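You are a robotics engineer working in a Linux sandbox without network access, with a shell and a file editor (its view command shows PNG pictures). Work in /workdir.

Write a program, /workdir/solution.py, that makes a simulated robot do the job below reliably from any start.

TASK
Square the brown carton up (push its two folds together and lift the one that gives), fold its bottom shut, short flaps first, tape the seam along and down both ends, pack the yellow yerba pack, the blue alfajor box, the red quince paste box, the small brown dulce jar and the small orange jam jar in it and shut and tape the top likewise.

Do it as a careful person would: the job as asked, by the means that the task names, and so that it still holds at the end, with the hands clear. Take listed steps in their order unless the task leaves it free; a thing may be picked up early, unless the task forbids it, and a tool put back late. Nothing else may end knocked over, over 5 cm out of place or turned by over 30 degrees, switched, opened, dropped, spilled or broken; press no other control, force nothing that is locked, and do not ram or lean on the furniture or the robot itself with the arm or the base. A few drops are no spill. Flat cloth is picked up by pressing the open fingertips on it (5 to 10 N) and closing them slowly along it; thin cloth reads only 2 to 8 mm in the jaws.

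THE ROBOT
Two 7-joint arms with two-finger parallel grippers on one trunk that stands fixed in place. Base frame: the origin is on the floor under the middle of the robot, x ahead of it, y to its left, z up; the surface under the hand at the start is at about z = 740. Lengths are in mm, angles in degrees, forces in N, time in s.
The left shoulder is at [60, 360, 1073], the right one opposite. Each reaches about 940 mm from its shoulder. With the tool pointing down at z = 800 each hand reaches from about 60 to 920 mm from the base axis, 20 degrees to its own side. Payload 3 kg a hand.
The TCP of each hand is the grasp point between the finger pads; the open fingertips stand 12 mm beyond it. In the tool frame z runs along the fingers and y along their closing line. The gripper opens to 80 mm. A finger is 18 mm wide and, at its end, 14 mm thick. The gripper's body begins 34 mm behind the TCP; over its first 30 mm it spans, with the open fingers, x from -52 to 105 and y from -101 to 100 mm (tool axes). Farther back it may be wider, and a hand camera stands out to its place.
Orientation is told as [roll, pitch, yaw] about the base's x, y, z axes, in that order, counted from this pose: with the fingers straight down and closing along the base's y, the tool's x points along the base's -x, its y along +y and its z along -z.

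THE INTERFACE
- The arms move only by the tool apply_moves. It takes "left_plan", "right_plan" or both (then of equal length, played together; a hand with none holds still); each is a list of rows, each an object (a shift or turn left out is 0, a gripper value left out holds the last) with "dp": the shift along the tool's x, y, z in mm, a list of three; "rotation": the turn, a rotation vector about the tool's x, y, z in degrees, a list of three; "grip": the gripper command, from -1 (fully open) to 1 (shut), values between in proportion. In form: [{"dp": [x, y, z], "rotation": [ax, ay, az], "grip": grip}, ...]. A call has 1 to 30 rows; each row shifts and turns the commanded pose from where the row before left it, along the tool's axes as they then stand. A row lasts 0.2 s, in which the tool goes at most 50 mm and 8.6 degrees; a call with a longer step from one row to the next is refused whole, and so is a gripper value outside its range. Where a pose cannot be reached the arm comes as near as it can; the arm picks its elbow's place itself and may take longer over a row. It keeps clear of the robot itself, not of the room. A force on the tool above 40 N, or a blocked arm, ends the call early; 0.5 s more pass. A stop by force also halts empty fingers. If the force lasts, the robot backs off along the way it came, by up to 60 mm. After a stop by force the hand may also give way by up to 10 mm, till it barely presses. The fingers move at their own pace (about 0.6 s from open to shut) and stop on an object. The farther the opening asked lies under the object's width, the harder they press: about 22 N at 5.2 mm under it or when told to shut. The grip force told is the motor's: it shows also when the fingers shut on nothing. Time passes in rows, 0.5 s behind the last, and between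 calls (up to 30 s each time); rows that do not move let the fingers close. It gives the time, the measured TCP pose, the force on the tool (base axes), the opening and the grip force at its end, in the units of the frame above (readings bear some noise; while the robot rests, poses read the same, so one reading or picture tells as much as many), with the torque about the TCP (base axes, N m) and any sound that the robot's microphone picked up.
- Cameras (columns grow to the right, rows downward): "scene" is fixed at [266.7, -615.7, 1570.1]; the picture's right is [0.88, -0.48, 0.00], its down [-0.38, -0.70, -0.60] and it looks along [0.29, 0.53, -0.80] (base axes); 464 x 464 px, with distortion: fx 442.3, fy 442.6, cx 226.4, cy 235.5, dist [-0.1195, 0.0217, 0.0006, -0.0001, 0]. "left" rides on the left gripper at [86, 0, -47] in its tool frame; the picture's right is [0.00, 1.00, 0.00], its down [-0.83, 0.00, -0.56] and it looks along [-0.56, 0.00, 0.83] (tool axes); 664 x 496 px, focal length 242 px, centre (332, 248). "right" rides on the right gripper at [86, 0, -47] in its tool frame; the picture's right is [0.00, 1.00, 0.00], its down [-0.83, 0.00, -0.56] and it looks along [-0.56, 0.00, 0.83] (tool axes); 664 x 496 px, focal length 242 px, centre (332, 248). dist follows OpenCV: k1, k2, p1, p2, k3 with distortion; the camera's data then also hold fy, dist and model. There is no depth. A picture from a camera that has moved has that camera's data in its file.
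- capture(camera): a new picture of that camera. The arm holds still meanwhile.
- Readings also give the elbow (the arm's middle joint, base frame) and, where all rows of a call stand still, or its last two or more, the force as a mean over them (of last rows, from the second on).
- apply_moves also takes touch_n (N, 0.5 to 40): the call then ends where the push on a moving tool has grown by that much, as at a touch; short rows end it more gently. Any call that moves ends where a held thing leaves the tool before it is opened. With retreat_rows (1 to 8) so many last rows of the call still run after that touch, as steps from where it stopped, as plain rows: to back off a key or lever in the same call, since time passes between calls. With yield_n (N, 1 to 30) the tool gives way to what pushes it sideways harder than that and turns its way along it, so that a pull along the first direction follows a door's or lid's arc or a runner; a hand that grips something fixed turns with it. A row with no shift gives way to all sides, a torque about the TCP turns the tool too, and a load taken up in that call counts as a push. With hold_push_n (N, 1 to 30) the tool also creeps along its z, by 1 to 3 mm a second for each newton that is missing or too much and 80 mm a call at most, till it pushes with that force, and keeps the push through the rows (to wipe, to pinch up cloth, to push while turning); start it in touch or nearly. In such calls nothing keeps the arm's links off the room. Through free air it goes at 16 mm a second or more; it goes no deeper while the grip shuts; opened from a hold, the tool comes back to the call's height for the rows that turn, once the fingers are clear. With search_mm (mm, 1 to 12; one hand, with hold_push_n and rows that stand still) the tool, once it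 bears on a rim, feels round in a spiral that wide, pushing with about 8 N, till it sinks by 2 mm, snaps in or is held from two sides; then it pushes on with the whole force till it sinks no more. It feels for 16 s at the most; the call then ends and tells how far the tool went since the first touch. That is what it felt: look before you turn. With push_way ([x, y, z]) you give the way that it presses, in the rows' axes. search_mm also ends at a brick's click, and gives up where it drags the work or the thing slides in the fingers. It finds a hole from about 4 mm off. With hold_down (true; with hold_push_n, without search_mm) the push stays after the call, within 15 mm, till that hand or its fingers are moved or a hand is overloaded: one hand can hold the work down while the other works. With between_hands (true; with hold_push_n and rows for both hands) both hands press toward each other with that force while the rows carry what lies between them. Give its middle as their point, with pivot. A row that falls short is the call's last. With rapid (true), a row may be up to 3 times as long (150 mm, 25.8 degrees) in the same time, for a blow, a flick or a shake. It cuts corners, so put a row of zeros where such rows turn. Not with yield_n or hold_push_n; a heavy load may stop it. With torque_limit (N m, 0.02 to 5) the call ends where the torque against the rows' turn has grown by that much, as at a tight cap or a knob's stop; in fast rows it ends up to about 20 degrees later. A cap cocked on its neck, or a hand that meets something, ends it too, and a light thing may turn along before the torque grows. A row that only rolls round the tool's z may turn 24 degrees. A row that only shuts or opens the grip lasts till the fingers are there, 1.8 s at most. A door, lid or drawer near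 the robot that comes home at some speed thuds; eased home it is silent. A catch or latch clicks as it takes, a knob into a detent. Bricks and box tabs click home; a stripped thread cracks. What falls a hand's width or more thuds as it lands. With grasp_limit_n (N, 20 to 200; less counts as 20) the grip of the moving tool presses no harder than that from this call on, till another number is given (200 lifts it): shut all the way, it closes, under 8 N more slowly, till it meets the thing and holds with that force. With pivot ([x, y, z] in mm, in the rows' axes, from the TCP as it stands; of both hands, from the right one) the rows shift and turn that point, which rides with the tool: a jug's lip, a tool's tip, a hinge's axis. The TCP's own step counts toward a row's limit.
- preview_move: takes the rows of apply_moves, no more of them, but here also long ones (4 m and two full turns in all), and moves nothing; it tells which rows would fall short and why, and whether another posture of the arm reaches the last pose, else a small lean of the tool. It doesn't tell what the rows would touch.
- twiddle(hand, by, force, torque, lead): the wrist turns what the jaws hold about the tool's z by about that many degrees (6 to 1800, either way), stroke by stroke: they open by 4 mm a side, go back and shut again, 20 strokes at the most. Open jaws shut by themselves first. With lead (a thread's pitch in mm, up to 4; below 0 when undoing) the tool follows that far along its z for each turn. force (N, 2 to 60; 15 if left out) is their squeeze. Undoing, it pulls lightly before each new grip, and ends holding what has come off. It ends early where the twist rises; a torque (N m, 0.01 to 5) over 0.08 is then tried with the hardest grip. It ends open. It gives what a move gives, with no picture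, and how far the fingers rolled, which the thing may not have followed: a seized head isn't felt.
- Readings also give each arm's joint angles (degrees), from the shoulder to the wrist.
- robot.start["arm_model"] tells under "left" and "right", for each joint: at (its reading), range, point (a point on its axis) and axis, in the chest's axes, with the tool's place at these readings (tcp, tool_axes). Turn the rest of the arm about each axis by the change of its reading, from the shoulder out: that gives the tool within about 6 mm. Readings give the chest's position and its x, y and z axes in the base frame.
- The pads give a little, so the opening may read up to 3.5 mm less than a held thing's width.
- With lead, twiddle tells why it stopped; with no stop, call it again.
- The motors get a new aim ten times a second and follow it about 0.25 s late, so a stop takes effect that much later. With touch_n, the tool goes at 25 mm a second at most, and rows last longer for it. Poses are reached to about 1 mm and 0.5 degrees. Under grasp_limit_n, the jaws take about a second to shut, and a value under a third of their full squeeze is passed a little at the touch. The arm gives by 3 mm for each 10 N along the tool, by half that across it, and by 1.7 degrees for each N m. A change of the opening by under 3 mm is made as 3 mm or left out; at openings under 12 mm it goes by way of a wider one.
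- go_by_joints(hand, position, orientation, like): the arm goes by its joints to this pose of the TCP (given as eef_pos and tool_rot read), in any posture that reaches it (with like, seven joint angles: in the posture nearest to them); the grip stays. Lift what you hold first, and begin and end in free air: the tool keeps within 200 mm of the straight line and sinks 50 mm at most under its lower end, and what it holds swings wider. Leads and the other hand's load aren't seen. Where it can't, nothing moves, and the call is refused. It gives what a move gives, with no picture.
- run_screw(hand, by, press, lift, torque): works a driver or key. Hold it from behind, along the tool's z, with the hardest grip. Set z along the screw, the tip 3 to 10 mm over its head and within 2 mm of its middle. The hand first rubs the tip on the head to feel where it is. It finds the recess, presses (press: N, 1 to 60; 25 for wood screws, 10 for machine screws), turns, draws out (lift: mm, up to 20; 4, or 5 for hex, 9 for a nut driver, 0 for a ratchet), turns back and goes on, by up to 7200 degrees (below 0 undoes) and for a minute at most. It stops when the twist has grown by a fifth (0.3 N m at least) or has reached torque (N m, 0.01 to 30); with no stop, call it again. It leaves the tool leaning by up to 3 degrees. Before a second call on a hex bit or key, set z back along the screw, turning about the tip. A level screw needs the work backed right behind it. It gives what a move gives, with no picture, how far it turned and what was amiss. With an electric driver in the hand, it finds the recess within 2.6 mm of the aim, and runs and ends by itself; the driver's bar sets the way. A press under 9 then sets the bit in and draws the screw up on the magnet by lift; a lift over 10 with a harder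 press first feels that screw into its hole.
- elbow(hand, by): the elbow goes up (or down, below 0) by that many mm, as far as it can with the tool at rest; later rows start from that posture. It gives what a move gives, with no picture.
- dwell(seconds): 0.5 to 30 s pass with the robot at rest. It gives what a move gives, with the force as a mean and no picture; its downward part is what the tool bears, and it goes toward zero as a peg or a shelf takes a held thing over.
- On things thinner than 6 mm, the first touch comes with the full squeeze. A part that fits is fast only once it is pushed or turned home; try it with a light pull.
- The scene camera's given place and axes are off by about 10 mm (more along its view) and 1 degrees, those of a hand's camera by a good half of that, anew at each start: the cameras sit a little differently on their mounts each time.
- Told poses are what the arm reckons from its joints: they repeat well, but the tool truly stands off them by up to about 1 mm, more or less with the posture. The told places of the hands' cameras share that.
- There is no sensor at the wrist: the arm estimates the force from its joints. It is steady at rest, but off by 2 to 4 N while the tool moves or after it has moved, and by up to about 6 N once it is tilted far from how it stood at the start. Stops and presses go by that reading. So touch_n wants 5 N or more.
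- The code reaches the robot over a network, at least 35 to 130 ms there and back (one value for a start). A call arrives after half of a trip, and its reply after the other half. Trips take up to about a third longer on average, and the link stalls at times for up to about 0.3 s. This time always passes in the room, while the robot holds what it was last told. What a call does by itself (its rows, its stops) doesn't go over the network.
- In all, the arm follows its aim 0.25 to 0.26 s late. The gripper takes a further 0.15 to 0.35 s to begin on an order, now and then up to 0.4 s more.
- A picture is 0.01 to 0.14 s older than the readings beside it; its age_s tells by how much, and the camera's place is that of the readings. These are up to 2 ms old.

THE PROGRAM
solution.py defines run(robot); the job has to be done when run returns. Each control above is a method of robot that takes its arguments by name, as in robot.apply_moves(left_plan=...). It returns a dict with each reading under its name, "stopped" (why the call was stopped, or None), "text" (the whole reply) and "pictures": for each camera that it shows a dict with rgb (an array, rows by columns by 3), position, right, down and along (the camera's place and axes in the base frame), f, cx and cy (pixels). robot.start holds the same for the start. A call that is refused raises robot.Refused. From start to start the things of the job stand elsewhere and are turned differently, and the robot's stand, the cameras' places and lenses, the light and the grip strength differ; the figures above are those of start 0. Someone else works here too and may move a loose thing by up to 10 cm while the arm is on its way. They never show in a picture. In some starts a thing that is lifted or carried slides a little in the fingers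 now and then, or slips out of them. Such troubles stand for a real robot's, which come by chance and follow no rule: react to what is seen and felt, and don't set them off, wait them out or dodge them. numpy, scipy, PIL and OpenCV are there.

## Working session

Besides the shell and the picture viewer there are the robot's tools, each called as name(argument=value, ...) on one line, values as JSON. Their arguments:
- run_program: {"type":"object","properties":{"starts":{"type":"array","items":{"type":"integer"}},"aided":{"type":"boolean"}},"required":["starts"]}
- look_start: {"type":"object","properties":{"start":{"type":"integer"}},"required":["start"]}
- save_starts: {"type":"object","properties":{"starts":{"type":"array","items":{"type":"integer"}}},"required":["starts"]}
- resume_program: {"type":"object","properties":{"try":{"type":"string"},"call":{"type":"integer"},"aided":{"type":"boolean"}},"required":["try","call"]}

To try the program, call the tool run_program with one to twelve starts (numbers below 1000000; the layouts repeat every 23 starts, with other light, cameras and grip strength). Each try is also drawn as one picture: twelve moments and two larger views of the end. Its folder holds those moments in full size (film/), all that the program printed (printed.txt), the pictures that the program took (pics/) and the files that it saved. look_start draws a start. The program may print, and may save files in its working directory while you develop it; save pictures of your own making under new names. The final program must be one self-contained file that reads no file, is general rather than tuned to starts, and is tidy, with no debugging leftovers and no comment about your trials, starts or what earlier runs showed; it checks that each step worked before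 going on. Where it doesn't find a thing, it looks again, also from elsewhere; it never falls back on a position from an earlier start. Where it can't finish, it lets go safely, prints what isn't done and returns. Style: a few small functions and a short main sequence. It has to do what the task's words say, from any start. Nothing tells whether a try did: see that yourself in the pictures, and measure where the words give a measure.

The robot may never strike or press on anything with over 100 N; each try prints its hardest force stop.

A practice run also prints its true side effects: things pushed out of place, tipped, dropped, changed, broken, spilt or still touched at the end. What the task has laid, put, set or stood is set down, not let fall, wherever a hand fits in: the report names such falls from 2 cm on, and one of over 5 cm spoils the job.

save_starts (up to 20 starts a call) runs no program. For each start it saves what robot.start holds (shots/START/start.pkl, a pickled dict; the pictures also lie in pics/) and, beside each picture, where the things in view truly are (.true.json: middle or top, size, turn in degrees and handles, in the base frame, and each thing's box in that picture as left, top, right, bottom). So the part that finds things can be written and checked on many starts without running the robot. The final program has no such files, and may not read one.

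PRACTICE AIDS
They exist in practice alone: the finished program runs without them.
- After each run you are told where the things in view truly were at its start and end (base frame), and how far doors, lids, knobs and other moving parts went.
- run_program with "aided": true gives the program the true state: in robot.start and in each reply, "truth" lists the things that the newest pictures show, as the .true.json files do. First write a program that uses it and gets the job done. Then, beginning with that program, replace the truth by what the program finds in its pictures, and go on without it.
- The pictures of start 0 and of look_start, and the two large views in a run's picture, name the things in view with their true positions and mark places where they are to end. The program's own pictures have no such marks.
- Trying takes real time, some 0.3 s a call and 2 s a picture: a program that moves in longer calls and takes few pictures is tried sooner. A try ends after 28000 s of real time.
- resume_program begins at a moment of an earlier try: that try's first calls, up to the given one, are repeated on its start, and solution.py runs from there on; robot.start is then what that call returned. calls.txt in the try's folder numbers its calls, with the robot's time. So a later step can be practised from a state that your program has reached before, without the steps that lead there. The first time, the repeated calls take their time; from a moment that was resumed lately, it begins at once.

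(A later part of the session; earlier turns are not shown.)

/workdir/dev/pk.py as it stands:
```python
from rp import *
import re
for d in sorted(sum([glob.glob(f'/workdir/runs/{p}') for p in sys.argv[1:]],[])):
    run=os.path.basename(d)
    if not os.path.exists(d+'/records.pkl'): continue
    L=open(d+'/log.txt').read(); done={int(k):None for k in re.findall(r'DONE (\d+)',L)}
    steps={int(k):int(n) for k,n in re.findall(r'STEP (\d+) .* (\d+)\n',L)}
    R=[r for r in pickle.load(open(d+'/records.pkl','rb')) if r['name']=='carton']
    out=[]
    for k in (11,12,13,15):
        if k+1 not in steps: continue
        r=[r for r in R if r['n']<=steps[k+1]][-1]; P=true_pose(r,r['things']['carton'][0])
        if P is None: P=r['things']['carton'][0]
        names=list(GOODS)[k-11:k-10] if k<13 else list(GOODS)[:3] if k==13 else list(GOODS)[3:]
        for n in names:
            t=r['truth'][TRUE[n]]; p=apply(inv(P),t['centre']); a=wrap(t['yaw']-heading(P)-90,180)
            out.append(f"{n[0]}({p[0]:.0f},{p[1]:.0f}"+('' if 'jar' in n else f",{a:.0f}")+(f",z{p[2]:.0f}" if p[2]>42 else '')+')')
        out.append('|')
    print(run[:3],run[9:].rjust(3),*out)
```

run_program(starts=[27,51,52,44,49,57,60,61,62,68,69,70], aided=true)

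```text
start 27: the program ran to its end; ended at 1132 s after 674 calls; force stops 0; side effects: none; picture: runs/093_start27/film.png
truly, at the start (base frame, mm): brown carton middle [619.0, -287.0, 742.0], turned -66.0 degrees; yellow yerba pack middle [812.0, 95.0, 775.0], turned 155.0 degrees; brown carton inside top [578.0, -305.0, 823.0], turned -66.0 degrees; blue alfajor box middle [773.0, 12.0, 771.0], turned 155.0 degrees; red quince paste box middle [869.0, 218.0, 767.0], turned 155.0 degrees; small brown dulce jar middle [891.0, 141.0, 779.0], turned 155.0 degrees; small orange jam jar middle [796.0, 185.0, 779.0], turned 155.0 degrees; brown carton front bottom flap middle [535.0, -324.0, 742.0], turned to 0.0 degrees (shut 90.0, open 0.0); brown carton left bottom flap middle [523.0, -286.0, 748.0], turned to 0.0 degrees (shut 90.0, open 0.0); brown carton back bottom flap middle [599.0, -470.0, 751.0], turned to 0.0 degrees (shut 90.0, open 0.0); brown carton left wall middle [603.0, -251.0, 748.0], turned to 2.0 degrees (shut 90.0, open 0.0); brown carton back wall middle [683.0, -434.0, 751.0], turned to 178.0 degrees (shut 90.0, open 0.0); brown carton left top flap middle [683.0, -216.0, 748.0], turned to 0.0 degrees (shut 90.0, open 0.0); brown carton front top flap middle [703.0, -251.0, 742.0], turned to 0.0 degrees (shut 90.0, open 0.0); brown carton back top flap middle [767.0, -397.0, 751.0], turned to 0.0 degrees (shut 90.0, open 0.0)
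truly, at the end (base frame, mm): brown carton middle [551.0, -98.0, 792.0], turned 26.0 degrees; brown carton right top flap middle [663.0, -136.0, 839.0], turned to 89.8 degrees (shut 90.0, open 0.0); brown carton left top flap middle [516.0, -204.0, 839.0], turned to 89.8 degrees (shut 90.0, open 0.0); brown carton front top flap middle [568.0, -134.0, 843.0], turned to 90.1 degrees (shut 90.0, open 0.0); brown carton back top flap middle [610.0, -206.0, 843.0], turned to 90.0 degrees (shut 90.0, open 0.0); brown carton left wall middle [480.0, -223.0, 792.0], turned to 87.6 degrees (shut 90.0, open 0.0); brown carton right wall middle [699.0, -117.0, 792.0], turned to 87.6 degrees (shut 90.0, open 0.0); brown carton back wall middle [628.0, -242.0, 792.0], turned to 92.4 degrees (shut 90.0, open 0.0); green parts tray middle [818.0, 107.0, 746.0], turned 155.0 degrees
truly, parts that move: brown carton front bottom flap turns from 90 (shut) to 0 (open) degrees: 0 at the start, -0.2 to 90.3 on the way, 90 at the end; brown carton left bottom flap turns from 90 (shut) to 0 (open) degrees: 0 at the start, 0 to 164.8 on the way, 89.7 at the end; brown carton back bottom flap turns from 90 (shut) to 0 (open) degrees: 0 at the start, 0 to 90.2 on the way, 90 at the end; brown carton left wall turns from 90 (shut) to 0 (open) degrees: 2 at the start, 2 to 134.5 on the way, 87.6 at the end; brown carton back wall turns from 90 (shut) to 0 (open) degrees: 178 at the start, 45.5 to 178 on the way, 92.4 at the end; brown carton left top flap turns from 90 (shut) to 0 (open) degrees: 0 at the start, -0.1 to 99.4 on the way, 89.8 at the end; brown carton front top flap turns from 90 (shut) to 0 (open) degrees: 0 at the start, -65.2 to 90.1 on the way, 90.1 at the end; brown carton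 back top flap turns from 90 (shut) to 0 (open) degrees: 0 at the start, -67 to 90 on the way, 90 at the end
all done 674 1434

start 51: the program ran to its end; ended at 1085 s after 616 calls; force stops 0; side effects: none; picture: runs/093_start51/film.png
truly, at the start (base frame, mm): brown carton middle [598.0, -124.0, 742.0], turned -78.0 degrees; yellow yerba pack middle [677.0, 216.0, 775.0], turned -106.0 degrees; brown carton inside top [555.0, -134.0, 823.0], turned -78.0 degrees; blue alfajor box middle [766.0, 191.0, 771.0], turned -106.0 degrees; red quince paste box middle [547.0, 252.0, 767.0], turned -106.0 degrees; small brown dulce jar middle [619.0, 286.0, 779.0], turned -106.0 degrees; small orange jam jar middle [591.0, 186.0, 779.0], turned -106.0 degrees; brown carton left wall middle [590.0, -85.0, 748.0], turned to 2.0 degrees (shut 90.0, open 0.0); brown carton front bottom flap middle [509.0, -143.0, 742.0], turned to 0.0 degrees (shut 90.0, open 0.0); brown carton back wall middle [632.0, -281.0, 751.0], turned to 178.0 degrees (shut 90.0, open 0.0); brown carton left bottom flap middle [505.0, -103.0, 748.0], turned to 0.0 degrees (shut 90.0, open 0.0); brown carton back bottom flap middle [542.0, -300.0, 751.0], turned to 0.0 degrees (shut 90.0, open 0.0); brown carton front top flap middle [688.0, -105.0, 742.0], turned to 0.0 degrees (shut 90.0, open 0.0); brown carton left top flap middle [676.0, -67.0, 748.0], turned to 0.0 degrees (shut 90.0, open 0.0); green parts tray middle [664.0, 219.0, 746.0], turned -106.0 degrees; brown carton back top flap middle [721.0, -262.0, 751.0], turned to 0.0 degrees (shut 90.0, open 0.0)
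truly, at the end (base frame, mm): brown carton middle [539.0, -116.0, 792.0], turned 26.0 degrees; brown carton right top flap middle [651.0, -154.0, 839.0], turned to 89.8 degrees (shut 90.0, open 0.0); brown carton left top flap middle [504.0, -223.0, 839.0], turned to 89.8 degrees (shut 90.0, open 0.0); brown carton front top flap middle [557.0, -153.0, 843.0], turned to 90.1 degrees (shut 90.0, open 0.0); brown carton back top flap middle [599.0, -224.0, 843.0], turned to 90.1 degrees (shut 90.0, open 0.0); brown carton right wall middle [687.0, -135.0, 792.0], turned to 87.6 degrees (shut 90.0, open 0.0); brown carton left wall middle [468.0, -242.0, 792.0], turned to 87.6 degrees (shut 90.0, open 0.0); brown carton back wall middle [616.0, -261.0, 792.0], turned to 92.4 degrees (shut 90.0, open 0.0); red tape gun middle [667.0, -528.0, 769.0], turned -2.0 degrees; green parts tray middle [664.0, 219.0, 746.0], turned -106.0 degrees
truly, parts that move: brown carton left wall turns from 90 (shut) to 0 (open) degrees: 2 at the start, 2 to 134.3 on the way, 87.6 at the end; brown carton front bottom flap turns from 90 (shut) to 0 (open) degrees: 0 at the start, 0 to 90.3 on the way, 90 at the end; brown carton back wall turns from 90 (shut) to 0 (open) degrees: 178 at the start, 45.7 to 178 on the way, 92.4 at the end; brown carton left bottom flap turns from 90 (shut) to 0 (open) degrees: 0 at the start, 0 to 165.1 on the way, 89.7 at the end; brown carton back bottom flap turns from 90 (shut) to 0 (open) degrees: 0 at the start, 0 to 90.3 on the way, 90 at the end; brown carton front top flap turns from 90 (shut) to 0 (open) degrees: 0 at the start, -65 to 90.1 on the way, 90.1 at the end; brown carton left top flap turns from 90 (shut) to 0 (open) degrees: 0 at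 the start, -1.6 to 99.7 on the way, 89.8 at the end; brown carton back top flap turns from 90 (shut) to 0 (open) degrees: 0 at the start, -66.8 to 90.1 on the way, 90.1 at the end
all done 616 1371

start 52: the program ran to its end; ended at 1075 s after 605 calls; force stops 0; side effects: none; picture: runs/093_start52/film.png
truly, at the start (base frame, mm): brown carton middle [606.0, -113.0, 742.0], turned -103.0 degrees; yellow yerba pack middle [654.0, 174.0, 775.0], turned 95.0 degrees; brown carton inside top [563.0, -103.0, 823.0], turned -103.0 degrees; blue alfajor box middle [562.0, 166.0, 771.0], turned 95.0 degrees; red quince paste box middle [789.0, 186.0, 767.0], turned 95.0 degrees; small brown dulce jar middle [733.0, 129.0, 779.0], turned 95.0 degrees; small orange jam jar middle [724.0, 232.0, 779.0], turned 95.0 degrees; brown carton back wall middle [570.0, -269.0, 751.0], turned to 178.0 degrees (shut 90.0, open 0.0); brown carton right wall middle [561.0, -308.0, 745.0], turned to 2.0 degrees (shut 90.0, open 0.0); brown carton back top flap middle [659.0, -290.0, 751.0], turned to 0.0 degrees (shut 90.0, open 0.0); brown carton back bottom flap middle [481.0, -248.0, 751.0], turned to 0.0 degrees (shut 90.0, open 0.0); green parts tray middle [667.0, 175.0, 746.0], turned 95.0 degrees; brown carton front top flap middle [695.0, -134.0, 742.0], turned to 0.0 degrees (shut 90.0, open 0.0); brown carton left wall middle [616.0, -74.0, 748.0], turned to 2.0 degrees (shut 90.0, open 0.0); brown carton front bottom flap middle [518.0, -93.0, 742.0], turned to 0.0 degrees (shut 90.0, open 0.0); brown carton left top flap middle [701.0, -94.0, 748.0], turned to 0.0 degrees (shut 90.0, open 0.0)
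truly, at the end (base frame, mm): brown carton middle [482.0, -73.0, 792.0], turned 37.0 degrees; brown carton left top flap middle [467.0, -183.0, 839.0], turned to 89.9 degrees (shut 90.0, open 0.0); brown carton right top flap middle [599.0, -89.0, 839.0], turned to 89.9 degrees (shut 90.0, open 0.0); brown carton back top flap middle [560.0, -167.0, 843.0], turned to 90.2 degrees (shut 90.0, open 0.0); brown carton left wall middle [436.0, -209.0, 792.0], turned to 87.6 degrees (shut 90.0, open 0.0); brown carton right wall middle [631.0, -64.0, 792.0], turned to 87.6 degrees (shut 90.0, open 0.0); brown carton front top flap middle [506.0, -105.0, 843.0], turned to 90.2 degrees (shut 90.0, open 0.0); brown carton back wall middle [585.0, -200.0, 792.0], turned to 92.4 degrees (shut 90.0, open 0.0); green parts tray middle [667.0, 175.0, 746.0], turned 95.0 degrees; red tape gun middle [595.0, -533.0, 769.0], turned 15.0 degrees; carton leaflet middle [959.0, -42.0, 873.0], turned -87.0 degrees
truly, parts that move: brown carton back wall turns from 90 (shut) to 0 (open) degrees: 178 at the start, 46.3 to 178 on the way, 92.4 at the end; brown carton right wall turns from 90 (shut) to 0 (open) degrees: 2 at the start, 2 to 133.7 on the way, 87.6 at the end; brown carton back top flap turns from 90 (shut) to 0 (open) degrees: 0 at the start, -66.9 to 90.2 on the way, 90.2 at the end; brown carton back bottom flap turns from 90 (shut) to 0 (open) degrees: 0 at the start, 0 to 90.3 on the way, 90 at the end; brown carton front top flap turns from 90 (shut) to 0 (open) degrees: 0 at the start, -65.4 to 90.2 on the way, 90.2 at the end; brown carton left wall turns from 90 (shut) to 0 (open) degrees: 2 at the start, 2 to 133.7 on the way, 87.6 at the end; brown carton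 front bottom flap turns from 90 (shut) to 0 (open) degrees: 0 at the start, 0 to 90.3 on the way, 90 at the end; brown carton left top flap turns from 90 (shut) to 0 (open) degrees: 0 at the start, 0 to 98.7 on the way, 89.9 at the end
all done 605 1259

start 44: the program ran to its end; ended at 1057 s after 610 calls; force stops 0; side effects: none; picture: runs/093_start44/film.png
truly, at the start (base frame, mm): brown carton middle [669.0, -41.0, 742.0], turned -96.0 degrees; yellow yerba pack middle [826.0, 294.0, 775.0], turned 8.0 degrees; brown carton inside top [625.0, -37.0, 823.0], turned -96.0 degrees; blue alfajor box middle [813.0, 385.0, 771.0], turned 8.0 degrees; red quince paste box middle [846.0, 160.0, 767.0], turned 8.0 degrees; small brown dulce jar middle [786.0, 212.0, 779.0], turned 8.0 degrees; small orange jam jar middle [888.0, 227.0, 779.0], turned 8.0 degrees; brown carton back bottom flap middle [563.0, -191.0, 751.0], turned to 0.0 degrees (shut 90.0, open 0.0); brown carton back wall middle [654.0, -200.0, 751.0], turned to 178.0 degrees (shut 90.0, open 0.0); brown carton right bottom flap middle [563.0, -232.0, 745.0], turned to -0.0 degrees (shut 90.0, open 0.0); brown carton right wall middle [650.0, -240.0, 745.0], turned to 2.0 degrees (shut 90.0, open 0.0); brown carton back top flap middle [745.0, -209.0, 751.0], turned to 0.0 degrees (shut 90.0, open 0.0); brown carton front bottom flap middle [578.0, -32.0, 742.0], turned to 0.0 degrees (shut 90.0, open 0.0); brown carton right top flap middle [737.0, -248.0, 745.0], turned to -0.0 degrees (shut 90.0, open 0.0); brown carton left bottom flap middle [586.0, 7.0, 748.0], turned to 0.0 degrees (shut 90.0, open 0.0); green parts tray middle [828.0, 281.0, 746.0], turned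 8.0 degrees
truly, at the end (base frame, mm): brown carton middle [566.0, -99.0, 792.0], turned 22.0 degrees; brown carton right top flap middle [675.0, -145.0, 839.0], turned to 89.8 degrees (shut 90.0, open 0.0); brown carton left top flap middle [523.0, -203.0, 839.0], turned to 89.8 degrees (shut 90.0, open 0.0); brown carton front top flap middle [581.0, -137.0, 843.0], turned to 90.1 degrees (shut 90.0, open 0.0); brown carton back top flap middle [618.0, -211.0, 843.0], turned to 90.1 degrees (shut 90.0, open 0.0); brown carton right wall middle [713.0, -129.0, 792.0], turned to 87.6 degrees (shut 90.0, open 0.0); brown carton left wall middle [486.0, -219.0, 792.0], turned to 87.6 degrees (shut 90.0, open 0.0); brown carton back wall middle [633.0, -249.0, 792.0], turned to 92.4 degrees (shut 90.0, open 0.0); red tape gun middle [714.0, -457.0, 769.0], turned -20.0 degrees; green parts tray middle [828.0, 281.0, 746.0], turned 8.0 degrees
truly, parts that move: brown carton back bottom flap turns from 90 (shut) to 0 (open) degrees: 0 at the start, 0 to 90.3 on the way, 90 at the end; brown carton back wall turns from 90 (shut) to 0 (open) degrees: 178 at the start, 45.8 to 178 on the way, 92.4 at the end; brown carton right bottom flap turns from 90 (shut) to 0 (open) degrees: -0 at the start, -0 to 164.8 on the way, 89.7 at the end; brown carton right wall turns from 90 (shut) to 0 (open) degrees: 2 at the start, 2 to 134.2 on the way, 87.6 at the end; brown carton back top flap turns from 90 (shut) to 0 (open) degrees: 0 at the start, -66.3 to 90.1 on the way, 90.1 at the end; brown carton front bottom flap turns from 90 (shut) to 0 (open) degrees: 0 at the start, -0.1 to 90.3 on the way, 90 at the end; brown carton right top flap turns from 90 (shut) to 0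 (open) degrees: -0 at the start, -1.2 to 89.8 on the way, 89.8 at the end; brown carton left bottom flap turns from 90 (shut) to 0 (open) degrees: 0 at the start, 0 to 164.8 on the way, 89.7 at the end
all done 610 1402

start 49: the program ran to its end; ended at 1068 s after 644 calls; force stops 0; side effects: none; picture: runs/093_start49/film.png
truly, at the start (base frame, mm): brown carton middle [610.0, -235.0, 742.0], turned -90.0 degrees; yellow yerba pack middle [567.0, 80.0, 775.0], turned 158.0 degrees; brown carton inside top [565.0, -235.0, 823.0], turned -90.0 degrees; blue alfajor box middle [533.0, -6.0, 771.0], turned 158.0 degrees; red quince paste box middle [618.0, 205.0, 767.0], turned 158.0 degrees; small brown dulce jar middle [643.0, 130.0, 779.0], turned 158.0 degrees; small orange jam jar middle [547.0, 169.0, 779.0], turned 158.0 degrees; brown carton back bottom flap middle [519.0, -395.0, 751.0], turned to 0.0 degrees (shut 90.0, open 0.0); brown carton back wall middle [610.0, -395.0, 751.0], turned to 178.0 degrees (shut 90.0, open 0.0); brown carton front bottom flap middle [519.0, -235.0, 742.0], turned to 0.0 degrees (shut 90.0, open 0.0); brown carton left bottom flap middle [523.0, -195.0, 748.0], turned to 0.0 degrees (shut 90.0, open 0.0); green parts tray middle [572.0, 92.0, 746.0], turned 158.0 degrees; brown carton back top flap middle [701.0, -395.0, 751.0], turned to 0.0 degrees (shut 90.0, open 0.0); brown carton left wall middle [610.0, -195.0, 748.0], turned to 2.0 degrees (shut 90.0, open 0.0); brown carton front top flap middle [701.0, -235.0, 742.0], turned to 0.0 degrees (shut 90.0, open 0.0); brown carton left top flap middle [697.0, -195.0, 748.0], turned to 0.0 degrees (shut 90.0, open 0.0)
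truly, at the end (base frame, mm): brown carton middle [495.0, -177.0, 792.0], turned 28.0 degrees; brown carton right top flap middle [608.0, -211.0, 839.0], turned to 89.8 degrees (shut 90.0, open 0.0); brown carton left top flap middle [463.0, -284.0, 839.0], turned to 89.8 degrees (shut 90.0, open 0.0); brown carton front top flap middle [514.0, -213.0, 843.0], turned to 90.1 degrees (shut 90.0, open 0.0); brown carton back top flap middle [558.0, -282.0, 843.0], turned to 90.0 degrees (shut 90.0, open 0.0); brown carton right wall middle [643.0, -190.0, 792.0], turned to 87.6 degrees (shut 90.0, open 0.0); brown carton left wall middle [428.0, -305.0, 792.0], turned to 87.6 degrees (shut 90.0, open 0.0); brown carton back wall middle [577.0, -318.0, 792.0], turned to 92.4 degrees (shut 90.0, open 0.0); green parts tray middle [572.0, 92.0, 746.0], turned 158.0 degrees; red tape gun middle [631.0, -640.0, 769.0], turned 0.0 degrees
truly, parts that move: brown carton back bottom flap turns from 90 (shut) to 0 (open) degrees: 0 at the start, 0 to 90.2 on the way, 90 at the end; brown carton back wall turns from 90 (shut) to 0 (open) degrees: 178 at the start, 46 to 178 on the way, 92.4 at the end; brown carton front bottom flap turns from 90 (shut) to 0 (open) degrees: 0 at the start, 0 to 90.3 on the way, 90 at the end; brown carton left bottom flap turns from 90 (shut) to 0 (open) degrees: 0 at the start, 0 to 164.6 on the way, 89.7 at the end; brown carton back top flap turns from 90 (shut) to 0 (open) degrees: 0 at the start, -66.9 to 90 on the way, 90 at the end; brown carton left wall turns from 90 (shut) to 0 (open) degrees: 2 at the start, 2 to 134 on the way, 87.6 at the end; brown carton front top flap turns from 90 (shut) to 0 (open) degrees: 0 at the start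, -64.4 to 90.1 on the way, 90.1 at the end; brown carton left top flap turns from 90 (shut) to 0 (open) degrees: 0 at the start, 0 to 99.8 on the way, 89.8 at the end
all done 644 1277

start 57: the program ran to its end; ended at 1002 s after 594 calls; force stops 0; side effects: none; picture: runs/093_start57/film.png
truly, at the start (base frame, mm): brown carton middle [736.0, -260.0, 742.0], turned -92.0 degrees; yellow yerba pack middle [755.0, 106.0, 775.0], turned -8.0 degrees; brown carton inside top [692.0, -259.0, 823.0], turned -92.0 degrees; blue alfajor box middle [767.0, 197.0, 771.0], turned -8.0 degrees; red quince paste box middle [737.0, -28.0, 767.0], turned -8.0 degrees; small brown dulce jar middle [693.0, 38.0, 779.0], turned -8.0 degrees; small orange jam jar middle [796.0, 24.0, 779.0], turned -8.0 degrees; green parts tray middle [753.0, 93.0, 746.0], turned -8.0 degrees; brown carton front bottom flap middle [645.0, -258.0, 742.0], turned to 0.0 degrees (shut 90.0, open 0.0); brown carton left bottom flap middle [650.0, -218.0, 748.0], turned to 0.0 degrees (shut 90.0, open 0.0); brown carton back bottom flap middle [641.0, -418.0, 751.0], turned to 0.0 degrees (shut 90.0, open 0.0); brown carton right bottom flap middle [644.0, -458.0, 745.0], turned to -0.0 degrees (shut 90.0, open 0.0); brown carton left wall middle [737.0, -220.0, 748.0], turned to 2.0 degrees (shut 90.0, open 0.0); brown carton back wall middle [732.0, -420.0, 751.0], turned to 178.0 degrees (shut 90.0, open 0.0)
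truly, at the end (base frame, mm): brown carton middle [513.0, -137.0, 792.0], turned 30.0 degrees; brown carton right top flap middle [628.0, -168.0, 839.0], turned to 89.8 degrees (shut 90.0, open 0.0); brown carton left top flap middle [485.0, -246.0, 839.0], turned to 89.8 degrees (shut 90.0, open 0.0); brown carton back top flap middle [580.0, -241.0, 843.0], turned to 90.0 degrees (shut 90.0, open 0.0); brown carton front top flap middle [534.0, -173.0, 843.0], turned to 90.1 degrees (shut 90.0, open 0.0); brown carton right wall middle [663.0, -147.0, 792.0], turned to 87.6 degrees (shut 90.0, open 0.0); brown carton left wall middle [451.0, -267.0, 792.0], turned to 87.6 degrees (shut 90.0, open 0.0); brown carton back wall middle [600.0, -276.0, 792.0], turned to 92.4 degrees (shut 90.0, open 0.0); green parts tray middle [753.0, 93.0, 746.0], turned -8.0 degrees; red tape gun middle [658.0, -670.0, 769.0], turned -8.0 degrees
truly, parts that move: brown carton front bottom flap turns from 90 (shut) to 0 (open) degrees: 0 at the start, -0.1 to 90.3 on the way, 90 at the end; brown carton left bottom flap turns from 90 (shut) to 0 (open) degrees: 0 at the start, 0 to 164.5 on the way, 89.7 at the end; brown carton back bottom flap turns from 90 (shut) to 0 (open) degrees: 0 at the start, 0 to 90.2 on the way, 90 at the end; brown carton right bottom flap turns from 90 (shut) to 0 (open) degrees: -0 at the start, -0 to 164.9 on the way, 89.7 at the end; brown carton left wall turns from 90 (shut) to 0 (open) degrees: 2 at the start, 2 to 133.8 on the way, 87.6 at the end; brown carton back wall turns from 90 (shut) to 0 (open) degrees: 178 at the start, 46.2 to 178 on the way, 92.4 at the end; brown carton back top flap turns from 90 (shut) to 0 (open) degrees: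 0 at the start, -65.9 to 90 on the way, 90 at the end; brown carton left top flap turns from 90 (shut) to 0 (open) degrees: 0 at the start, -1.1 to 99.8 on the way, 89.8 at the end
all done 594 1202

start 60: the program ran to its end; ended at 1030 s after 643 calls; force stops 0; side effects: none; picture: runs/093_start60/film.png
truly, at the start (base frame, mm): brown carton middle [587.0, -199.0, 742.0], turned -96.0 degrees; yellow yerba pack middle [553.0, 86.0, 775.0], turned -77.0 degrees; brown carton inside top [542.0, -195.0, 823.0], turned -96.0 degrees; blue alfajor box middle [643.0, 107.0, 771.0], turned -77.0 degrees; red quince paste box middle [421.0, 57.0, 767.0], turned -77.0 degrees; small brown dulce jar middle [468.0, 120.0, 779.0], turned -77.0 degrees; small orange jam jar middle [491.0, 19.0, 779.0], turned -77.0 degrees; brown carton back wall middle [570.0, -358.0, 751.0], turned to 178.0 degrees (shut 90.0, open 0.0); brown carton back bottom flap middle [480.0, -349.0, 751.0], turned to 0.0 degrees (shut 90.0, open 0.0); brown carton back top flap middle [661.0, -368.0, 751.0], turned to 0.0 degrees (shut 90.0, open 0.0); brown carton front bottom flap middle [496.0, -190.0, 742.0], turned to 0.0 degrees (shut 90.0, open 0.0); brown carton left wall middle [591.0, -159.0, 748.0], turned to 2.0 degrees (shut 90.0, open 0.0); brown carton left bottom flap middle [504.0, -151.0, 748.0], turned to 0.0 degrees (shut 90.0, open 0.0); brown carton front top flap middle [677.0, -209.0, 742.0], turned to 0.0 degrees (shut 90.0, open 0.0); brown carton left top flap middle [678.0, -168.0, 748.0], turned to 0.0 degrees (shut 90.0, open 0.0); green parts tray middle [540.0, 83.0, 746.0], turned -77.0 degrees
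truly, at the end (base frame, mm): brown carton middle [531.0, -140.0, 792.0], turned 27.0 degrees; brown carton right top flap middle [644.0, -177.0, 839.0], turned to 89.8 degrees (shut 90.0, open 0.0); brown carton left top flap middle [497.0, -247.0, 839.0], turned to 89.8 degrees (shut 90.0, open 0.0); brown carton front top flap middle [549.0, -177.0, 843.0], turned to 90.1 degrees (shut 90.0, open 0.0); brown carton back top flap middle [592.0, -247.0, 843.0], turned to 90.1 degrees (shut 90.0, open 0.0); brown carton right wall middle [679.0, -157.0, 792.0], turned to 87.6 degrees (shut 90.0, open 0.0); brown carton left wall middle [462.0, -267.0, 792.0], turned to 87.6 degrees (shut 90.0, open 0.0); brown carton back wall middle [610.0, -284.0, 792.0], turned to 92.4 degrees (shut 90.0, open 0.0); green parts tray middle [540.0, 83.0, 746.0], turned -77.0 degrees; red tape gun middle [550.0, -626.0, 769.0], turned 20.0 degrees; carton leaflet middle [874.0, -200.0, 873.0], turned -90.0 degrees
truly, parts that move: brown carton back wall turns from 90 (shut) to 0 (open) degrees: 178 at the start, 45.6 to 178 on the way, 92.4 at the end; brown carton back bottom flap turns from 90 (shut) to 0 (open) degrees: 0 at the start, 0 to 90.3 on the way, 90 at the end; brown carton back top flap turns from 90 (shut) to 0 (open) degrees: 0 at the start, -67.5 to 90.1 on the way, 90.1 at the end; brown carton front bottom flap turns from 90 (shut) to 0 (open) degrees: 0 at the start, -0.3 to 90.3 on the way, 90 at the end; brown carton left wall turns from 90 (shut) to 0 (open) degrees: 2 at the start, 2 to 134.4 on the way, 87.6 at the end; brown carton left bottom flap turns from 90 (shut) to 0 (open) degrees: 0 at the start, 0 to 165.1 on the way, 89.7 at the end; brown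 carton front top flap turns from 90 (shut) to 0 (open) degrees: 0 at the start, -65.1 to 90.1 on the way, 90.1 at the end; brown carton left top flap turns from 90 (shut) to 0 (open) degrees: 0 at the start, 0 to 99.2 on the way, 89.8 at the end
Trying to pack the alfajor box: stopped in row 5 (left hand): the held thing left the tool; the commanded pose is now the measured one.
all done 643 1238

start 61: the program ran to its end; ended at 1070 s after 646 calls; force stops 0; side effects: none; picture: runs/093_start61/film.png
truly, at the start (base frame, mm): brown carton middle [577.0, -167.0, 742.0], turned -92.0 degrees; yellow yerba pack middle [550.0, 122.0, 775.0], turned 83.0 degrees; brown carton inside top [532.0, -165.0, 823.0], turned -92.0 degrees; blue alfajor box middle [459.0, 133.0, 771.0], turned 83.0 degrees; red quince paste box middle [684.0, 106.0, 767.0], turned 83.0 degrees; small brown dulce jar middle [618.0, 61.0, 779.0], turned 83.0 degrees; small orange jam jar middle [631.0, 165.0, 779.0], turned 83.0 degrees; brown carton back bottom flap middle [481.0, -324.0, 751.0], turned to 0.0 degrees (shut 90.0, open 0.0); brown carton back wall middle [572.0, -327.0, 751.0], turned to 178.0 degrees (shut 90.0, open 0.0); brown carton front bottom flap middle [485.0, -164.0, 742.0], turned to 0.0 degrees (shut 90.0, open 0.0); brown carton left bottom flap middle [490.0, -124.0, 748.0], turned to 0.0 degrees (shut 90.0, open 0.0); brown carton back top flap middle [663.0, -329.0, 751.0], turned to 0.0 degrees (shut 90.0, open 0.0); brown carton left wall middle [578.0, -127.0, 748.0], turned to 2.0 degrees (shut 90.0, open 0.0); green parts tray middle [563.0, 120.0, 746.0], turned 83.0 degrees; brown carton front top flap middle [668.0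, -169.0, 742.0], turned to 0.0 degrees (shut 90.0, open 0.0); brown carton left top flap middle [665.0, -129.0, 748.0], turned to 0.0 degrees (shut 90.0, open 0.0)
truly, at the end (base frame, mm): brown carton middle [496.0, -101.0, 792.0], turned 34.0 degrees; brown carton right top flap middle [613.0, -123.0, 839.0], turned to 89.9 degrees (shut 90.0, open 0.0); brown carton left top flap middle [477.0, -211.0, 839.0], turned to 89.9 degrees (shut 90.0, open 0.0); brown carton front top flap middle [519.0, -135.0, 843.0], turned to 90.2 degrees (shut 90.0, open 0.0); brown carton back top flap middle [570.0, -199.0, 843.0], turned to 90.1 degrees (shut 90.0, open 0.0); brown carton right wall middle [646.0, -99.0, 792.0], turned to 87.6 degrees (shut 90.0, open 0.0); brown carton left wall middle [444.0, -235.0, 792.0], turned to 87.6 degrees (shut 90.0, open 0.0); green parts tray middle [563.0, 120.0, 746.0], turned 83.0 degrees; brown carton back wall middle [593.0, -233.0, 792.0], turned to 92.4 degrees (shut 90.0, open 0.0); red tape gun middle [545.0, -609.0, 769.0], turned -19.0 degrees
truly, parts that move: brown carton back bottom flap turns from 90 (shut) to 0 (open) degrees: 0 at the start, 0 to 90.2 on the way, 90 at the end; brown carton back wall turns from 90 (shut) to 0 (open) degrees: 178 at the start, 46.3 to 178 on the way, 92.4 at the end; brown carton front bottom flap turns from 90 (shut) to 0 (open) degrees: 0 at the start, -0.1 to 90.3 on the way, 90 at the end; brown carton left bottom flap turns from 90 (shut) to 0 (open) degrees: 0 at the start, 0 to 165.4 on the way, 89.7 at the end; brown carton back top flap turns from 90 (shut) to 0 (open) degrees: 0 at the start, -66.2 to 90.1 on the way, 90.1 at the end; brown carton left wall turns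 from 90 (shut) to 0 (open) degrees: 2 at the start, 2 to 133.7 on the way, 87.6 at the end; brown carton front top flap turns from 90 (shut) to 0 (open) degrees: 0 at the start, -64.6 to 90.2 on the way, 90.2 at the end; brown carton left top flap turns from 90 (shut) to 0 (open) degrees: 0 at the start, -0.5 to 99.3 on the way, 89.9 at the end
all done 646 1257

start 62: the program ran to its end; ended at 1031 s after 636 calls; force stops 0; side effects: none; picture: runs/093_start62/film.png
truly, at the start (base frame, mm): brown carton middle [663.0, -274.0, 742.0], turned -64.0 degrees; yellow yerba pack middle [664.0, 43.0, 775.0], turned 180.0 degrees; brown carton inside top [623.0, -293.0, 823.0], turned -64.0 degrees; blue alfajor box middle [664.0, -49.0, 771.0], turned 180.0 degrees; red quince paste box middle [664.0, 178.0, 767.0], turned 180.0 degrees; small brown dulce jar middle [716.0, 118.0, 779.0], turned 180.0 degrees; small orange jam jar middle [612.0, 118.0, 779.0], turned 180.0 degrees; brown carton left bottom flap middle [567.0, -276.0, 748.0], turned to 0.0 degrees (shut 90.0, open 0.0); brown carton front bottom flap middle [581.0, -314.0, 742.0], turned to 0.0 degrees (shut 90.0, open 0.0); brown carton left wall middle [646.0, -238.0, 748.0], turned to 2.0 degrees (shut 90.0, open 0.0); brown carton back bottom flap middle [651.0, -458.0, 751.0], turned to 0.0 degrees (shut 90.0, open 0.0); brown carton back wall middle [733.0, -418.0, 751.0], turned to 178.0 degrees (shut 90.0, open 0.0); brown carton left top flap middle [724.0, -200.0, 748.0], turned to 0.0 degrees (shut 90.0, open 0.0); brown carton right wall middle [751.0, -454.0, 745.0], turned to 2.0 degrees (shut 90.0, open 0.0); brown carton front top flap middle [745.0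, -234.0, 742.0], turned to 0.0 degrees (shut 90.0, open 0.0); brown carton back top flap middle [815.0, -378.0, 751.0], turned to 0.0 degrees (shut 90.0, open 0.0)
truly, at the end (base frame, mm): brown carton middle [500.0, -171.0, 792.0], turned 28.0 degrees; brown carton left top flap middle [469.0, -279.0, 839.0], turned to 89.8 degrees (shut 90.0, open 0.0); brown carton right top flap middle [614.0, -205.0, 839.0], turned to 89.8 degrees (shut 90.0, open 0.0); brown carton front top flap middle [519.0, -207.0, 843.0], turned to 90.0 degrees (shut 90.0, open 0.0); brown carton back top flap middle [563.0, -277.0, 843.0], turned to 90.0 degrees (shut 90.0, open 0.0); brown carton left wall middle [433.0, -299.0, 792.0], turned to 87.6 degrees (shut 90.0, open 0.0); brown carton right wall middle [649.0, -185.0, 792.0], turned to 87.6 degrees (shut 90.0, open 0.0); brown carton back wall middle [582.0, -313.0, 792.0], turned to 92.4 degrees (shut 90.0, open 0.0); green parts tray middle [664.0, 56.0, 746.0], turned 180.0 degrees; red tape gun middle [676.0, -644.0, 769.0], turned 8.0 degrees
truly, parts that move: brown carton left bottom flap turns from 90 (shut) to 0 (open) degrees: 0 at the start, 0 to 164.8 on the way, 89.7 at the end; brown carton front bottom flap turns from 90 (shut) to 0 (open) degrees: 0 at the start, -0.1 to 90 on the way, 90 at the end; brown carton left wall turns from 90 (shut) to 0 (open) degrees: 2 at the start, 2 to 134.3 on the way, 87.6 at the end; brown carton back bottom flap turns from 90 (shut) to 0 (open) degrees: 0 at the start, 0 to 90 on the way, 90 at the end; brown carton back wall turns from 90 (shut) to 0 (open) degrees: 178 at the start, 45.7 to 178 on the way, 92.4 at the end; brown carton left top flap turns from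 90 (shut) to 0 (open) degrees: 0 at the start, -0.2 to 100.6 on the way, 89.8 at the end; brown carton right wall turns from 90 (shut) to 0 (open) degrees: 2 at the start, 2 to 134.3 on the way, 87.6 at the end; brown carton front top flap turns from 90 (shut) to 0 (open) degrees: 0 at the start, -64.1 to 90.1 on the way, 90 at the end
all done 636 1288

start 68: the program ran to its end; ended at 1066 s after 632 calls; force stops 0; side effects: none; picture: runs/093_start68/film.png
truly, at the start (base frame, mm): brown carton middle [581.0, -251.0, 742.0], turned -84.0 degrees; yellow yerba pack middle [772.0, 74.0, 775.0], turned -99.0 degrees; brown carton inside top [537.0, -256.0, 823.0], turned -84.0 degrees; blue alfajor box middle [862.0, 59.0, 771.0], turned -99.0 degrees; red quince paste box middle [638.0, 97.0, 767.0], turned -99.0 degrees; small brown dulce jar middle [706.0, 138.0, 779.0], turned -99.0 degrees; small orange jam jar middle [689.0, 35.0, 779.0], turned -99.0 degrees; brown carton back bottom flap middle [506.0, -420.0, 751.0], turned to 0.0 degrees (shut 90.0, open 0.0); brown carton front bottom flap middle [490.0, -260.0, 742.0], turned to 0.0 degrees (shut 90.0, open 0.0); brown carton back wall middle [597.0, -410.0, 751.0], turned to 178.0 degrees (shut 90.0, open 0.0); brown carton left bottom flap middle [490.0, -220.0, 748.0], turned to 0.0 degrees (shut 90.0, open 0.0); brown carton left wall middle [577.0, -211.0, 748.0], turned to 2.0 degrees (shut 90.0, open 0.0); green parts tray middle [759.0, 76.0, 746.0], turned -99.0 degrees; brown carton back top flap middle [688.0, -401.0, 751.0], turned to 0.0 degrees (shut 90.0, open 0.0); brown carton front top flap middle [672.0, -242.0, 742.0], turned to 0.0 degrees (shut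 90.0, open 0.0); brown carton left top flap middle [664.0, -202.0, 748.0], turned to 0.0 degrees (shut 90.0, open 0.0)
truly, at the end (base frame, mm): brown carton middle [509.0, -111.0, 792.0], turned 31.0 degrees; brown carton right top flap middle [624.0, -140.0, 839.0], turned to 89.8 degrees (shut 90.0, open 0.0); brown carton left top flap middle [483.0, -220.0, 839.0], turned to 89.8 degrees (shut 90.0, open 0.0); brown carton front top flap middle [530.0, -146.0, 843.0], turned to 90.1 degrees (shut 90.0, open 0.0); brown carton back top flap middle [577.0, -214.0, 843.0], turned to 90.1 degrees (shut 90.0, open 0.0); brown carton right wall middle [659.0, -118.0, 792.0], turned to 87.6 degrees (shut 90.0, open 0.0); brown carton left wall middle [449.0, -242.0, 792.0], turned to 87.6 degrees (shut 90.0, open 0.0); brown carton back wall middle [598.0, -249.0, 792.0], turned to 92.4 degrees (shut 90.0, open 0.0); green parts tray middle [759.0, 76.0, 746.0], turned -99.0 degrees; red tape gun middle [644.0, -676.0, 769.0], turned 9.0 degrees
truly, parts that move: brown carton back bottom flap turns from 90 (shut) to 0 (open) degrees: 0 at the start, 0 to 90.2 on the way, 90 at the end; brown carton front bottom flap turns from 90 (shut) to 0 (open) degrees: 0 at the start, 0 to 90.3 on the way, 90 at the end; brown carton back wall turns from 90 (shut) to 0 (open) degrees: 178 at the start, 45.6 to 178 on the way, 92.4 at the end; brown carton left bottom flap turns from 90 (shut) to 0 (open) degrees: 0 at the start, 0 to 165.1 on the way, 89.7 at the end; brown carton left wall turns from 90 (shut) to 0 (open) degrees: 2 at the start, 2 to 134.4 on the way, 87.6 at the end; brown carton back top flap turns from 90 (shut) to 0 (open) degrees: 0 at the start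, -67 to 90.1 on the way, 90.1 at the end; brown carton front top flap turns from 90 (shut) to 0 (open) degrees: 0 at the start, -64.5 to 90.2 on the way, 90.1 at the end; brown carton left top flap turns from 90 (shut) to 0 (open) degrees: 0 at the start, -1.9 to 100 on the way, 89.8 at the end
all done 632 1251

start 69: the program ran to its end; ended at 1074 s after 625 calls; force stops 0; side effects: none; picture: runs/093_start69/film.png
truly, at the start (base frame, mm): brown carton middle [521.0, -182.0, 742.0], turned -124.0 degrees; yellow yerba pack middle [627.0, 173.0, 775.0], turned 76.0 degrees; brown carton inside top [484.0, -158.0, 823.0], turned -124.0 degrees; blue alfajor box middle [538.0, 196.0, 771.0], turned 76.0 degrees; red quince paste box middle [758.0, 140.0, 767.0], turned 76.0 degrees; small brown dulce jar middle [687.0, 104.0, 779.0], turned 76.0 degrees; small orange jam jar middle [712.0, 205.0, 779.0], turned 76.0 degrees; brown carton left wall middle [543.0, -149.0, 748.0], turned to 2.0 degrees (shut 90.0, open 0.0); brown carton back wall middle [433.0, -316.0, 751.0], turned to 178.0 degrees (shut 90.0, open 0.0); brown carton front top flap middle [597.0, -233.0, 742.0], turned to 0.0 degrees (shut 90.0, open 0.0); brown carton left top flap middle [616.0, -198.0, 748.0], turned to 0.0 degrees (shut 90.0, open 0.0); brown carton front bottom flap middle [445.0, -132.0, 742.0], turned to 0.0 degrees (shut 90.0, open 0.0); brown carton left bottom flap middle [471.0, -101.0, 748.0], turned to 0.0 degrees (shut 90.0, open 0.0); brown carton back top flap middle [509.0, -366.0, 751.0], turned to 0.0 degrees (shut 90.0, open 0.0); brown carton back bottom flap middle [357.0, -265.0, 751.0], turned to 0.0 degrees (shut 90.0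, open 0.0); green parts tray middle [640.0, 170.0, 746.0], turned 76.0 degrees
truly, at the end (base frame, mm): brown carton middle [487.0, -54.0, 792.0], turned 37.0 degrees; brown carton right top flap middle [605.0, -70.0, 839.0], turned to 89.8 degrees (shut 90.0, open 0.0); brown carton left top flap middle [474.0, -165.0, 839.0], turned to 89.8 degrees (shut 90.0, open 0.0); brown carton front top flap middle [512.0, -87.0, 843.0], turned to 90.1 degrees (shut 90.0, open 0.0); brown carton right wall middle [636.0, -44.0, 792.0], turned to 87.6 degrees (shut 90.0, open 0.0); brown carton left wall middle [442.0, -191.0, 792.0], turned to 87.6 degrees (shut 90.0, open 0.0); brown carton back top flap middle [567.0, -148.0, 843.0], turned to 90.1 degrees (shut 90.0, open 0.0); green parts tray middle [640.0, 170.0, 746.0], turned 76.0 degrees; brown carton back wall middle [591.0, -181.0, 792.0], turned to 92.4 degrees (shut 90.0, open 0.0); red tape gun middle [504.0, -537.0, 769.0], turned -12.0 degrees; carton leaflet middle [813.0, -251.0, 873.0], turned -93.0 degrees
truly, parts that move: brown carton left wall turns from 90 (shut) to 0 (open) degrees: 2 at the start, 2 to 134.1 on the way, 87.6 at the end; brown carton back wall turns from 90 (shut) to 0 (open) degrees: 178 at the start, 45.9 to 178 on the way, 92.4 at the end; brown carton front top flap turns from 90 (shut) to 0 (open) degrees: 0 at the start, -64.9 to 90.1 on the way, 90.1 at the end; brown carton left top flap turns from 90 (shut) to 0 (open) degrees: 0 at the start, -1.5 to 99.8 on the way, 89.8 at the end; brown carton front bottom flap turns from 90 (shut) to 0 (open) degrees: 0 at the start, -0.1 to 90.3 on the way, 90 at the end; brown carton left bottom flap turns from 90 (shut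) to 0 (open) degrees: 0 at the start, 0 to 165.3 on the way, 89.7 at the end; brown carton back top flap turns from 90 (shut) to 0 (open) degrees: 0 at the start, -66.4 to 90.1 on the way, 90.1 at the end; brown carton back bottom flap turns from 90 (shut) to 0 (open) degrees: 0 at the start, 0 to 90.3 on the way, 90 at the end
Trying to pack the jam jar: stopped in row 21 (left hand): the force on the tool changed by as much as was asked; the commanded pose now lies on the row's line, as far along as the tool got.
all done 625 1280

start 70: the program ran to its end; ended at 1188 s after 659 calls; force stops 0; side effects: none; picture: runs/093_start70/film.png
truly, at the start (base frame, mm): brown carton middle [747.0, -172.0, 742.0], turned -112.0 degrees; yellow yerba pack middle [738.0, 192.0, 775.0], turned 65.0 degrees; brown carton inside top [706.0, -156.0, 823.0], turned -112.0 degrees; blue alfajor box middle [654.0, 231.0, 771.0], turned 65.0 degrees; red quince paste box middle [860.0, 136.0, 767.0], turned 65.0 degrees; small brown dulce jar middle [784.0, 114.0, 779.0], turned 65.0 degrees; small orange jam jar middle [828.0, 208.0, 779.0], turned 65.0 degrees; brown carton back bottom flap middle [603.0, -287.0, 751.0], turned to 0.0 degrees (shut 90.0, open 0.0); green parts tray middle [749.0, 187.0, 746.0], turned 65.0 degrees; brown carton front bottom flap middle [663.0, -138.0, 742.0], turned to 0.0 degrees (shut 90.0, open 0.0); brown carton back wall middle [688.0, -321.0, 751.0], turned to 178.0 degrees (shut 90.0, open 0.0); brown carton left bottom flap middle [681.0, -103.0, 748.0], turned to 0.0 degrees (shut 90.0, open 0.0); brown carton left wall middle [762.0, -135.0, 748.0], turned to 2.0 degrees (shut 90.0, open 0.0); brown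 carton back top flap middle [773.0, -355.0, 751.0], turned to 0.0 degrees (shut 90.0, open 0.0)
truly, at the end (base frame, mm): brown carton middle [554.0, -108.0, 792.0], turned 23.0 degrees; brown carton right top flap middle [665.0, -151.0, 839.0], turned to 89.9 degrees (shut 90.0, open 0.0); brown carton left top flap middle [514.0, -212.0, 839.0], turned to 89.9 degrees (shut 90.0, open 0.0); brown carton front top flap middle [570.0, -145.0, 843.0], turned to 90.2 degrees (shut 90.0, open 0.0); brown carton back top flap middle [609.0, -218.0, 843.0], turned to 90.1 degrees (shut 90.0, open 0.0); brown carton right wall middle [701.0, -133.0, 792.0], turned to 87.6 degrees (shut 90.0, open 0.0); brown carton left wall middle [478.0, -230.0, 792.0], turned to 87.6 degrees (shut 90.0, open 0.0); brown carton back wall middle [625.0, -255.0, 792.0], turned to 92.4 degrees (shut 90.0, open 0.0); green parts tray middle [750.0, 187.0, 746.0], turned 65.0 degrees; red tape gun middle [689.0, -587.0, 769.0], turned 10.0 degrees
truly, parts that move: brown carton back bottom flap turns from 90 (shut) to 0 (open) degrees: 0 at the start, 0 to 90.3 on the way, 90 at the end; brown carton front bottom flap turns from 90 (shut) to 0 (open) degrees: 0 at the start, 0 to 90.3 on the way, 90 at the end; brown carton back wall turns from 90 (shut) to 0 (open) degrees: 178 at the start, 46.1 to 178 on the way, 92.4 at the end; brown carton left bottom flap turns from 90 (shut) to 0 (open) degrees: 0 at the start, 0 to 165.3 on the way, 89.7 at the end; brown carton left wall turns from 90 (shut) to 0 (open) degrees: 2 at the start, 2 to 133.9 on the way, 87.6 at the end; brown carton back top flap turns from 90 (shut) to 0 (open) degrees: 0 at the start, -65.9 to 90.2 on the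 way, 90.1 at the end; brown carton right wall turns from 90 (shut) to 0 (open) degrees: 2 at the start, 2 to 90.9 on the way, 87.6 at the end; brown carton right bottom flap turns from 90 (shut) to 0 (open) degrees: -0 at the start, -0 to 164.9 on the way, 89.7 at the end
all done 659 1534
```

```bash
cd /workdir/dev; python3 pk.py '093_*'; python3 fl.py '093_*' | cut -c1-200; grep -H RETRY ../runs/093_*/log.txt | cut -c1-200
```

```text
093  27 y(-86,10,5) | a(76,19,21) | y(-90,11,5) a(76,18,21) q(-46,9,5) | d(13,-13) j(13,47) |
093  44 y(-90,5,4) | a(89,-9,-3) | y(-90,5,4) a(90,-10,-3) q(-43,9,8) | d(16,-15) j(14,47) |
093  49 y(-84,7,5) | a(88,-5,-4) | y(-88,6,6) a(88,-5,-4) q(-43,8,6) | d(14,-13) j(14,46) |
093  51 y(-84,7,5) | a(87,-6,-6) | y(-89,6,6) a(86,-6,-6) q(-44,10,6) | d(13,-13) j(12,44) |
093  52 y(-83,10,6) | a(88,-6,0) | y(-88,9,5) a(88,-6,-0) q(-43,8,6) | d(13,-14) j(13,45) |
093  57 y(-83,7,5) | a(85,20,9) | y(-88,6,6) a(84,20,9) q(-45,9,6) | d(12,-13) j(13,47) |
093  60 y(-89,6,6) | a(86,-4,-0) | y(-88,6,6) a(86,-5,-0) q(-45,8,7) | d(11,-15) j(12,46) |
093  61 y(-82,6,6) | a(84,10,2) | y(-90,5,5) a(85,10,3) q(-47,7,5) | d(12,-14) j(11,46) |
093  62 y(-83,9,6) | a(88,-1,-1) | y(-87,9,5) a(89,-3,-1) q(-41,8,5) | d(14,-16) j(14,44) |
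093  68 y(-84,9,4) | a(84,19,12) | y(-88,8,6) a(84,19,12) q(-43,9,5) | d(13,-13) j(14,47) |
093  69 y(-87,12,4) | a(77,18,20) | y(-89,11,5) a(77,18,20) q(-44,11,5) | d(14,-13) j(10,51) |
093  70 y(-83,6,6) | a(86,7,2) | y(-89,6,5) a(87,7,1) q(-45,9,5) | d(12,-15) j(12,46) |
[12, 60, 38, 92, -27, 16, -192] arm [ 10. 211. 107.  42.] [10 12 12 10] hand [ 8. 42. 35.  0.] [ 4  2  6 13]
[17, 59, 33, 87, -18, 26, -197] arm [ 13. 190.  92.  33.] [10 12 12 10] hand [ 9. 24. 23. 11.] [ 4  2  6 13]
[22, 58, 25, 85, -24, 23, -193] arm [ -7. 188.  90.  28.] [10 12 11 10] hand [10. 21.  2. 34.] [ 4  2  5 14]
[35, 53, 11, 83, -25, 35, -188] arm [  7. 167. 112.  18.] [10 12 11 10] hand [ 7. 14. 10. 24.] [ 4  2  5 14]
[20, 60, 31, 80, -21, 40, -196] arm [ 23. 166.  85.  34.] [10 12 11 10] hand [ 9.  9. 17. 17.] [ 4  2  6 13]
093_start27     6 (-10,-0)    -0 (7,3)       -4 (-1,1)      12 (-0,0)      44 (-0,-0)  
093_start44    17 (-4,2)       4 (1,0)        6 (-0,0)      15 (-1,-0)     56 (0,-0)   
093_start49    12 (-10,0)      8 (0,-0)      -1 (-0,0)      16 (0,-0)      62 (-0,-0)  
093_start51     2 (-12,2)      8 (-0,-2)     -2 (-1,0)      12 (-1,-1)     55 (1,2)    
093_start52    13 (-13,-1)     5 (1,-0)       6 (-0,0)      15 (-1,-0)     57 (0,-0)   
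093_start57    14 (-14,2)      9 (1,-0)       0 (-0,0)       7 (-0,-0)     56 (-0,1)   
093_start60     7 (-8,1)       5 (0,0)        2 (-1,0)      13 (0,-0)      64 (0,-0)   
093_start61    13 (-15,0)      6 (1,0)        2 (-0,1)      17 (-0,-0)     57 (0,-0)   
093_start62    10 (-11,-2)     7 (-0,-1)     -3 (-0,0)      22 (-0,-1)     60 (0,1)    
093_start68     8 (-12,2)      6 (2,1)       -0 (-0,0)      14 (-1,-0)     43 (0,0)    
093_start69     7 (-7,-1)      5 (7,3)        2 (-0,0)      11 (-0,0)      63 (0,0)    
093_start70     5 (-14,1)      6 (0,-0)      -2 (-0,0)      15 (0,0)       63 (-1,0)   
../runs/093_start60/log.txt:RETRY 409 stopped in row 5 (left hand): the held thing left the tool; the commanded pose is now the measured one
../runs/093_start69/log.txt:RETRY 467 stopped in row 21 (left hand): the force on the tool changed by as much as was asked; the commanded pose now lies on the row's line, as far along as the tool got
```

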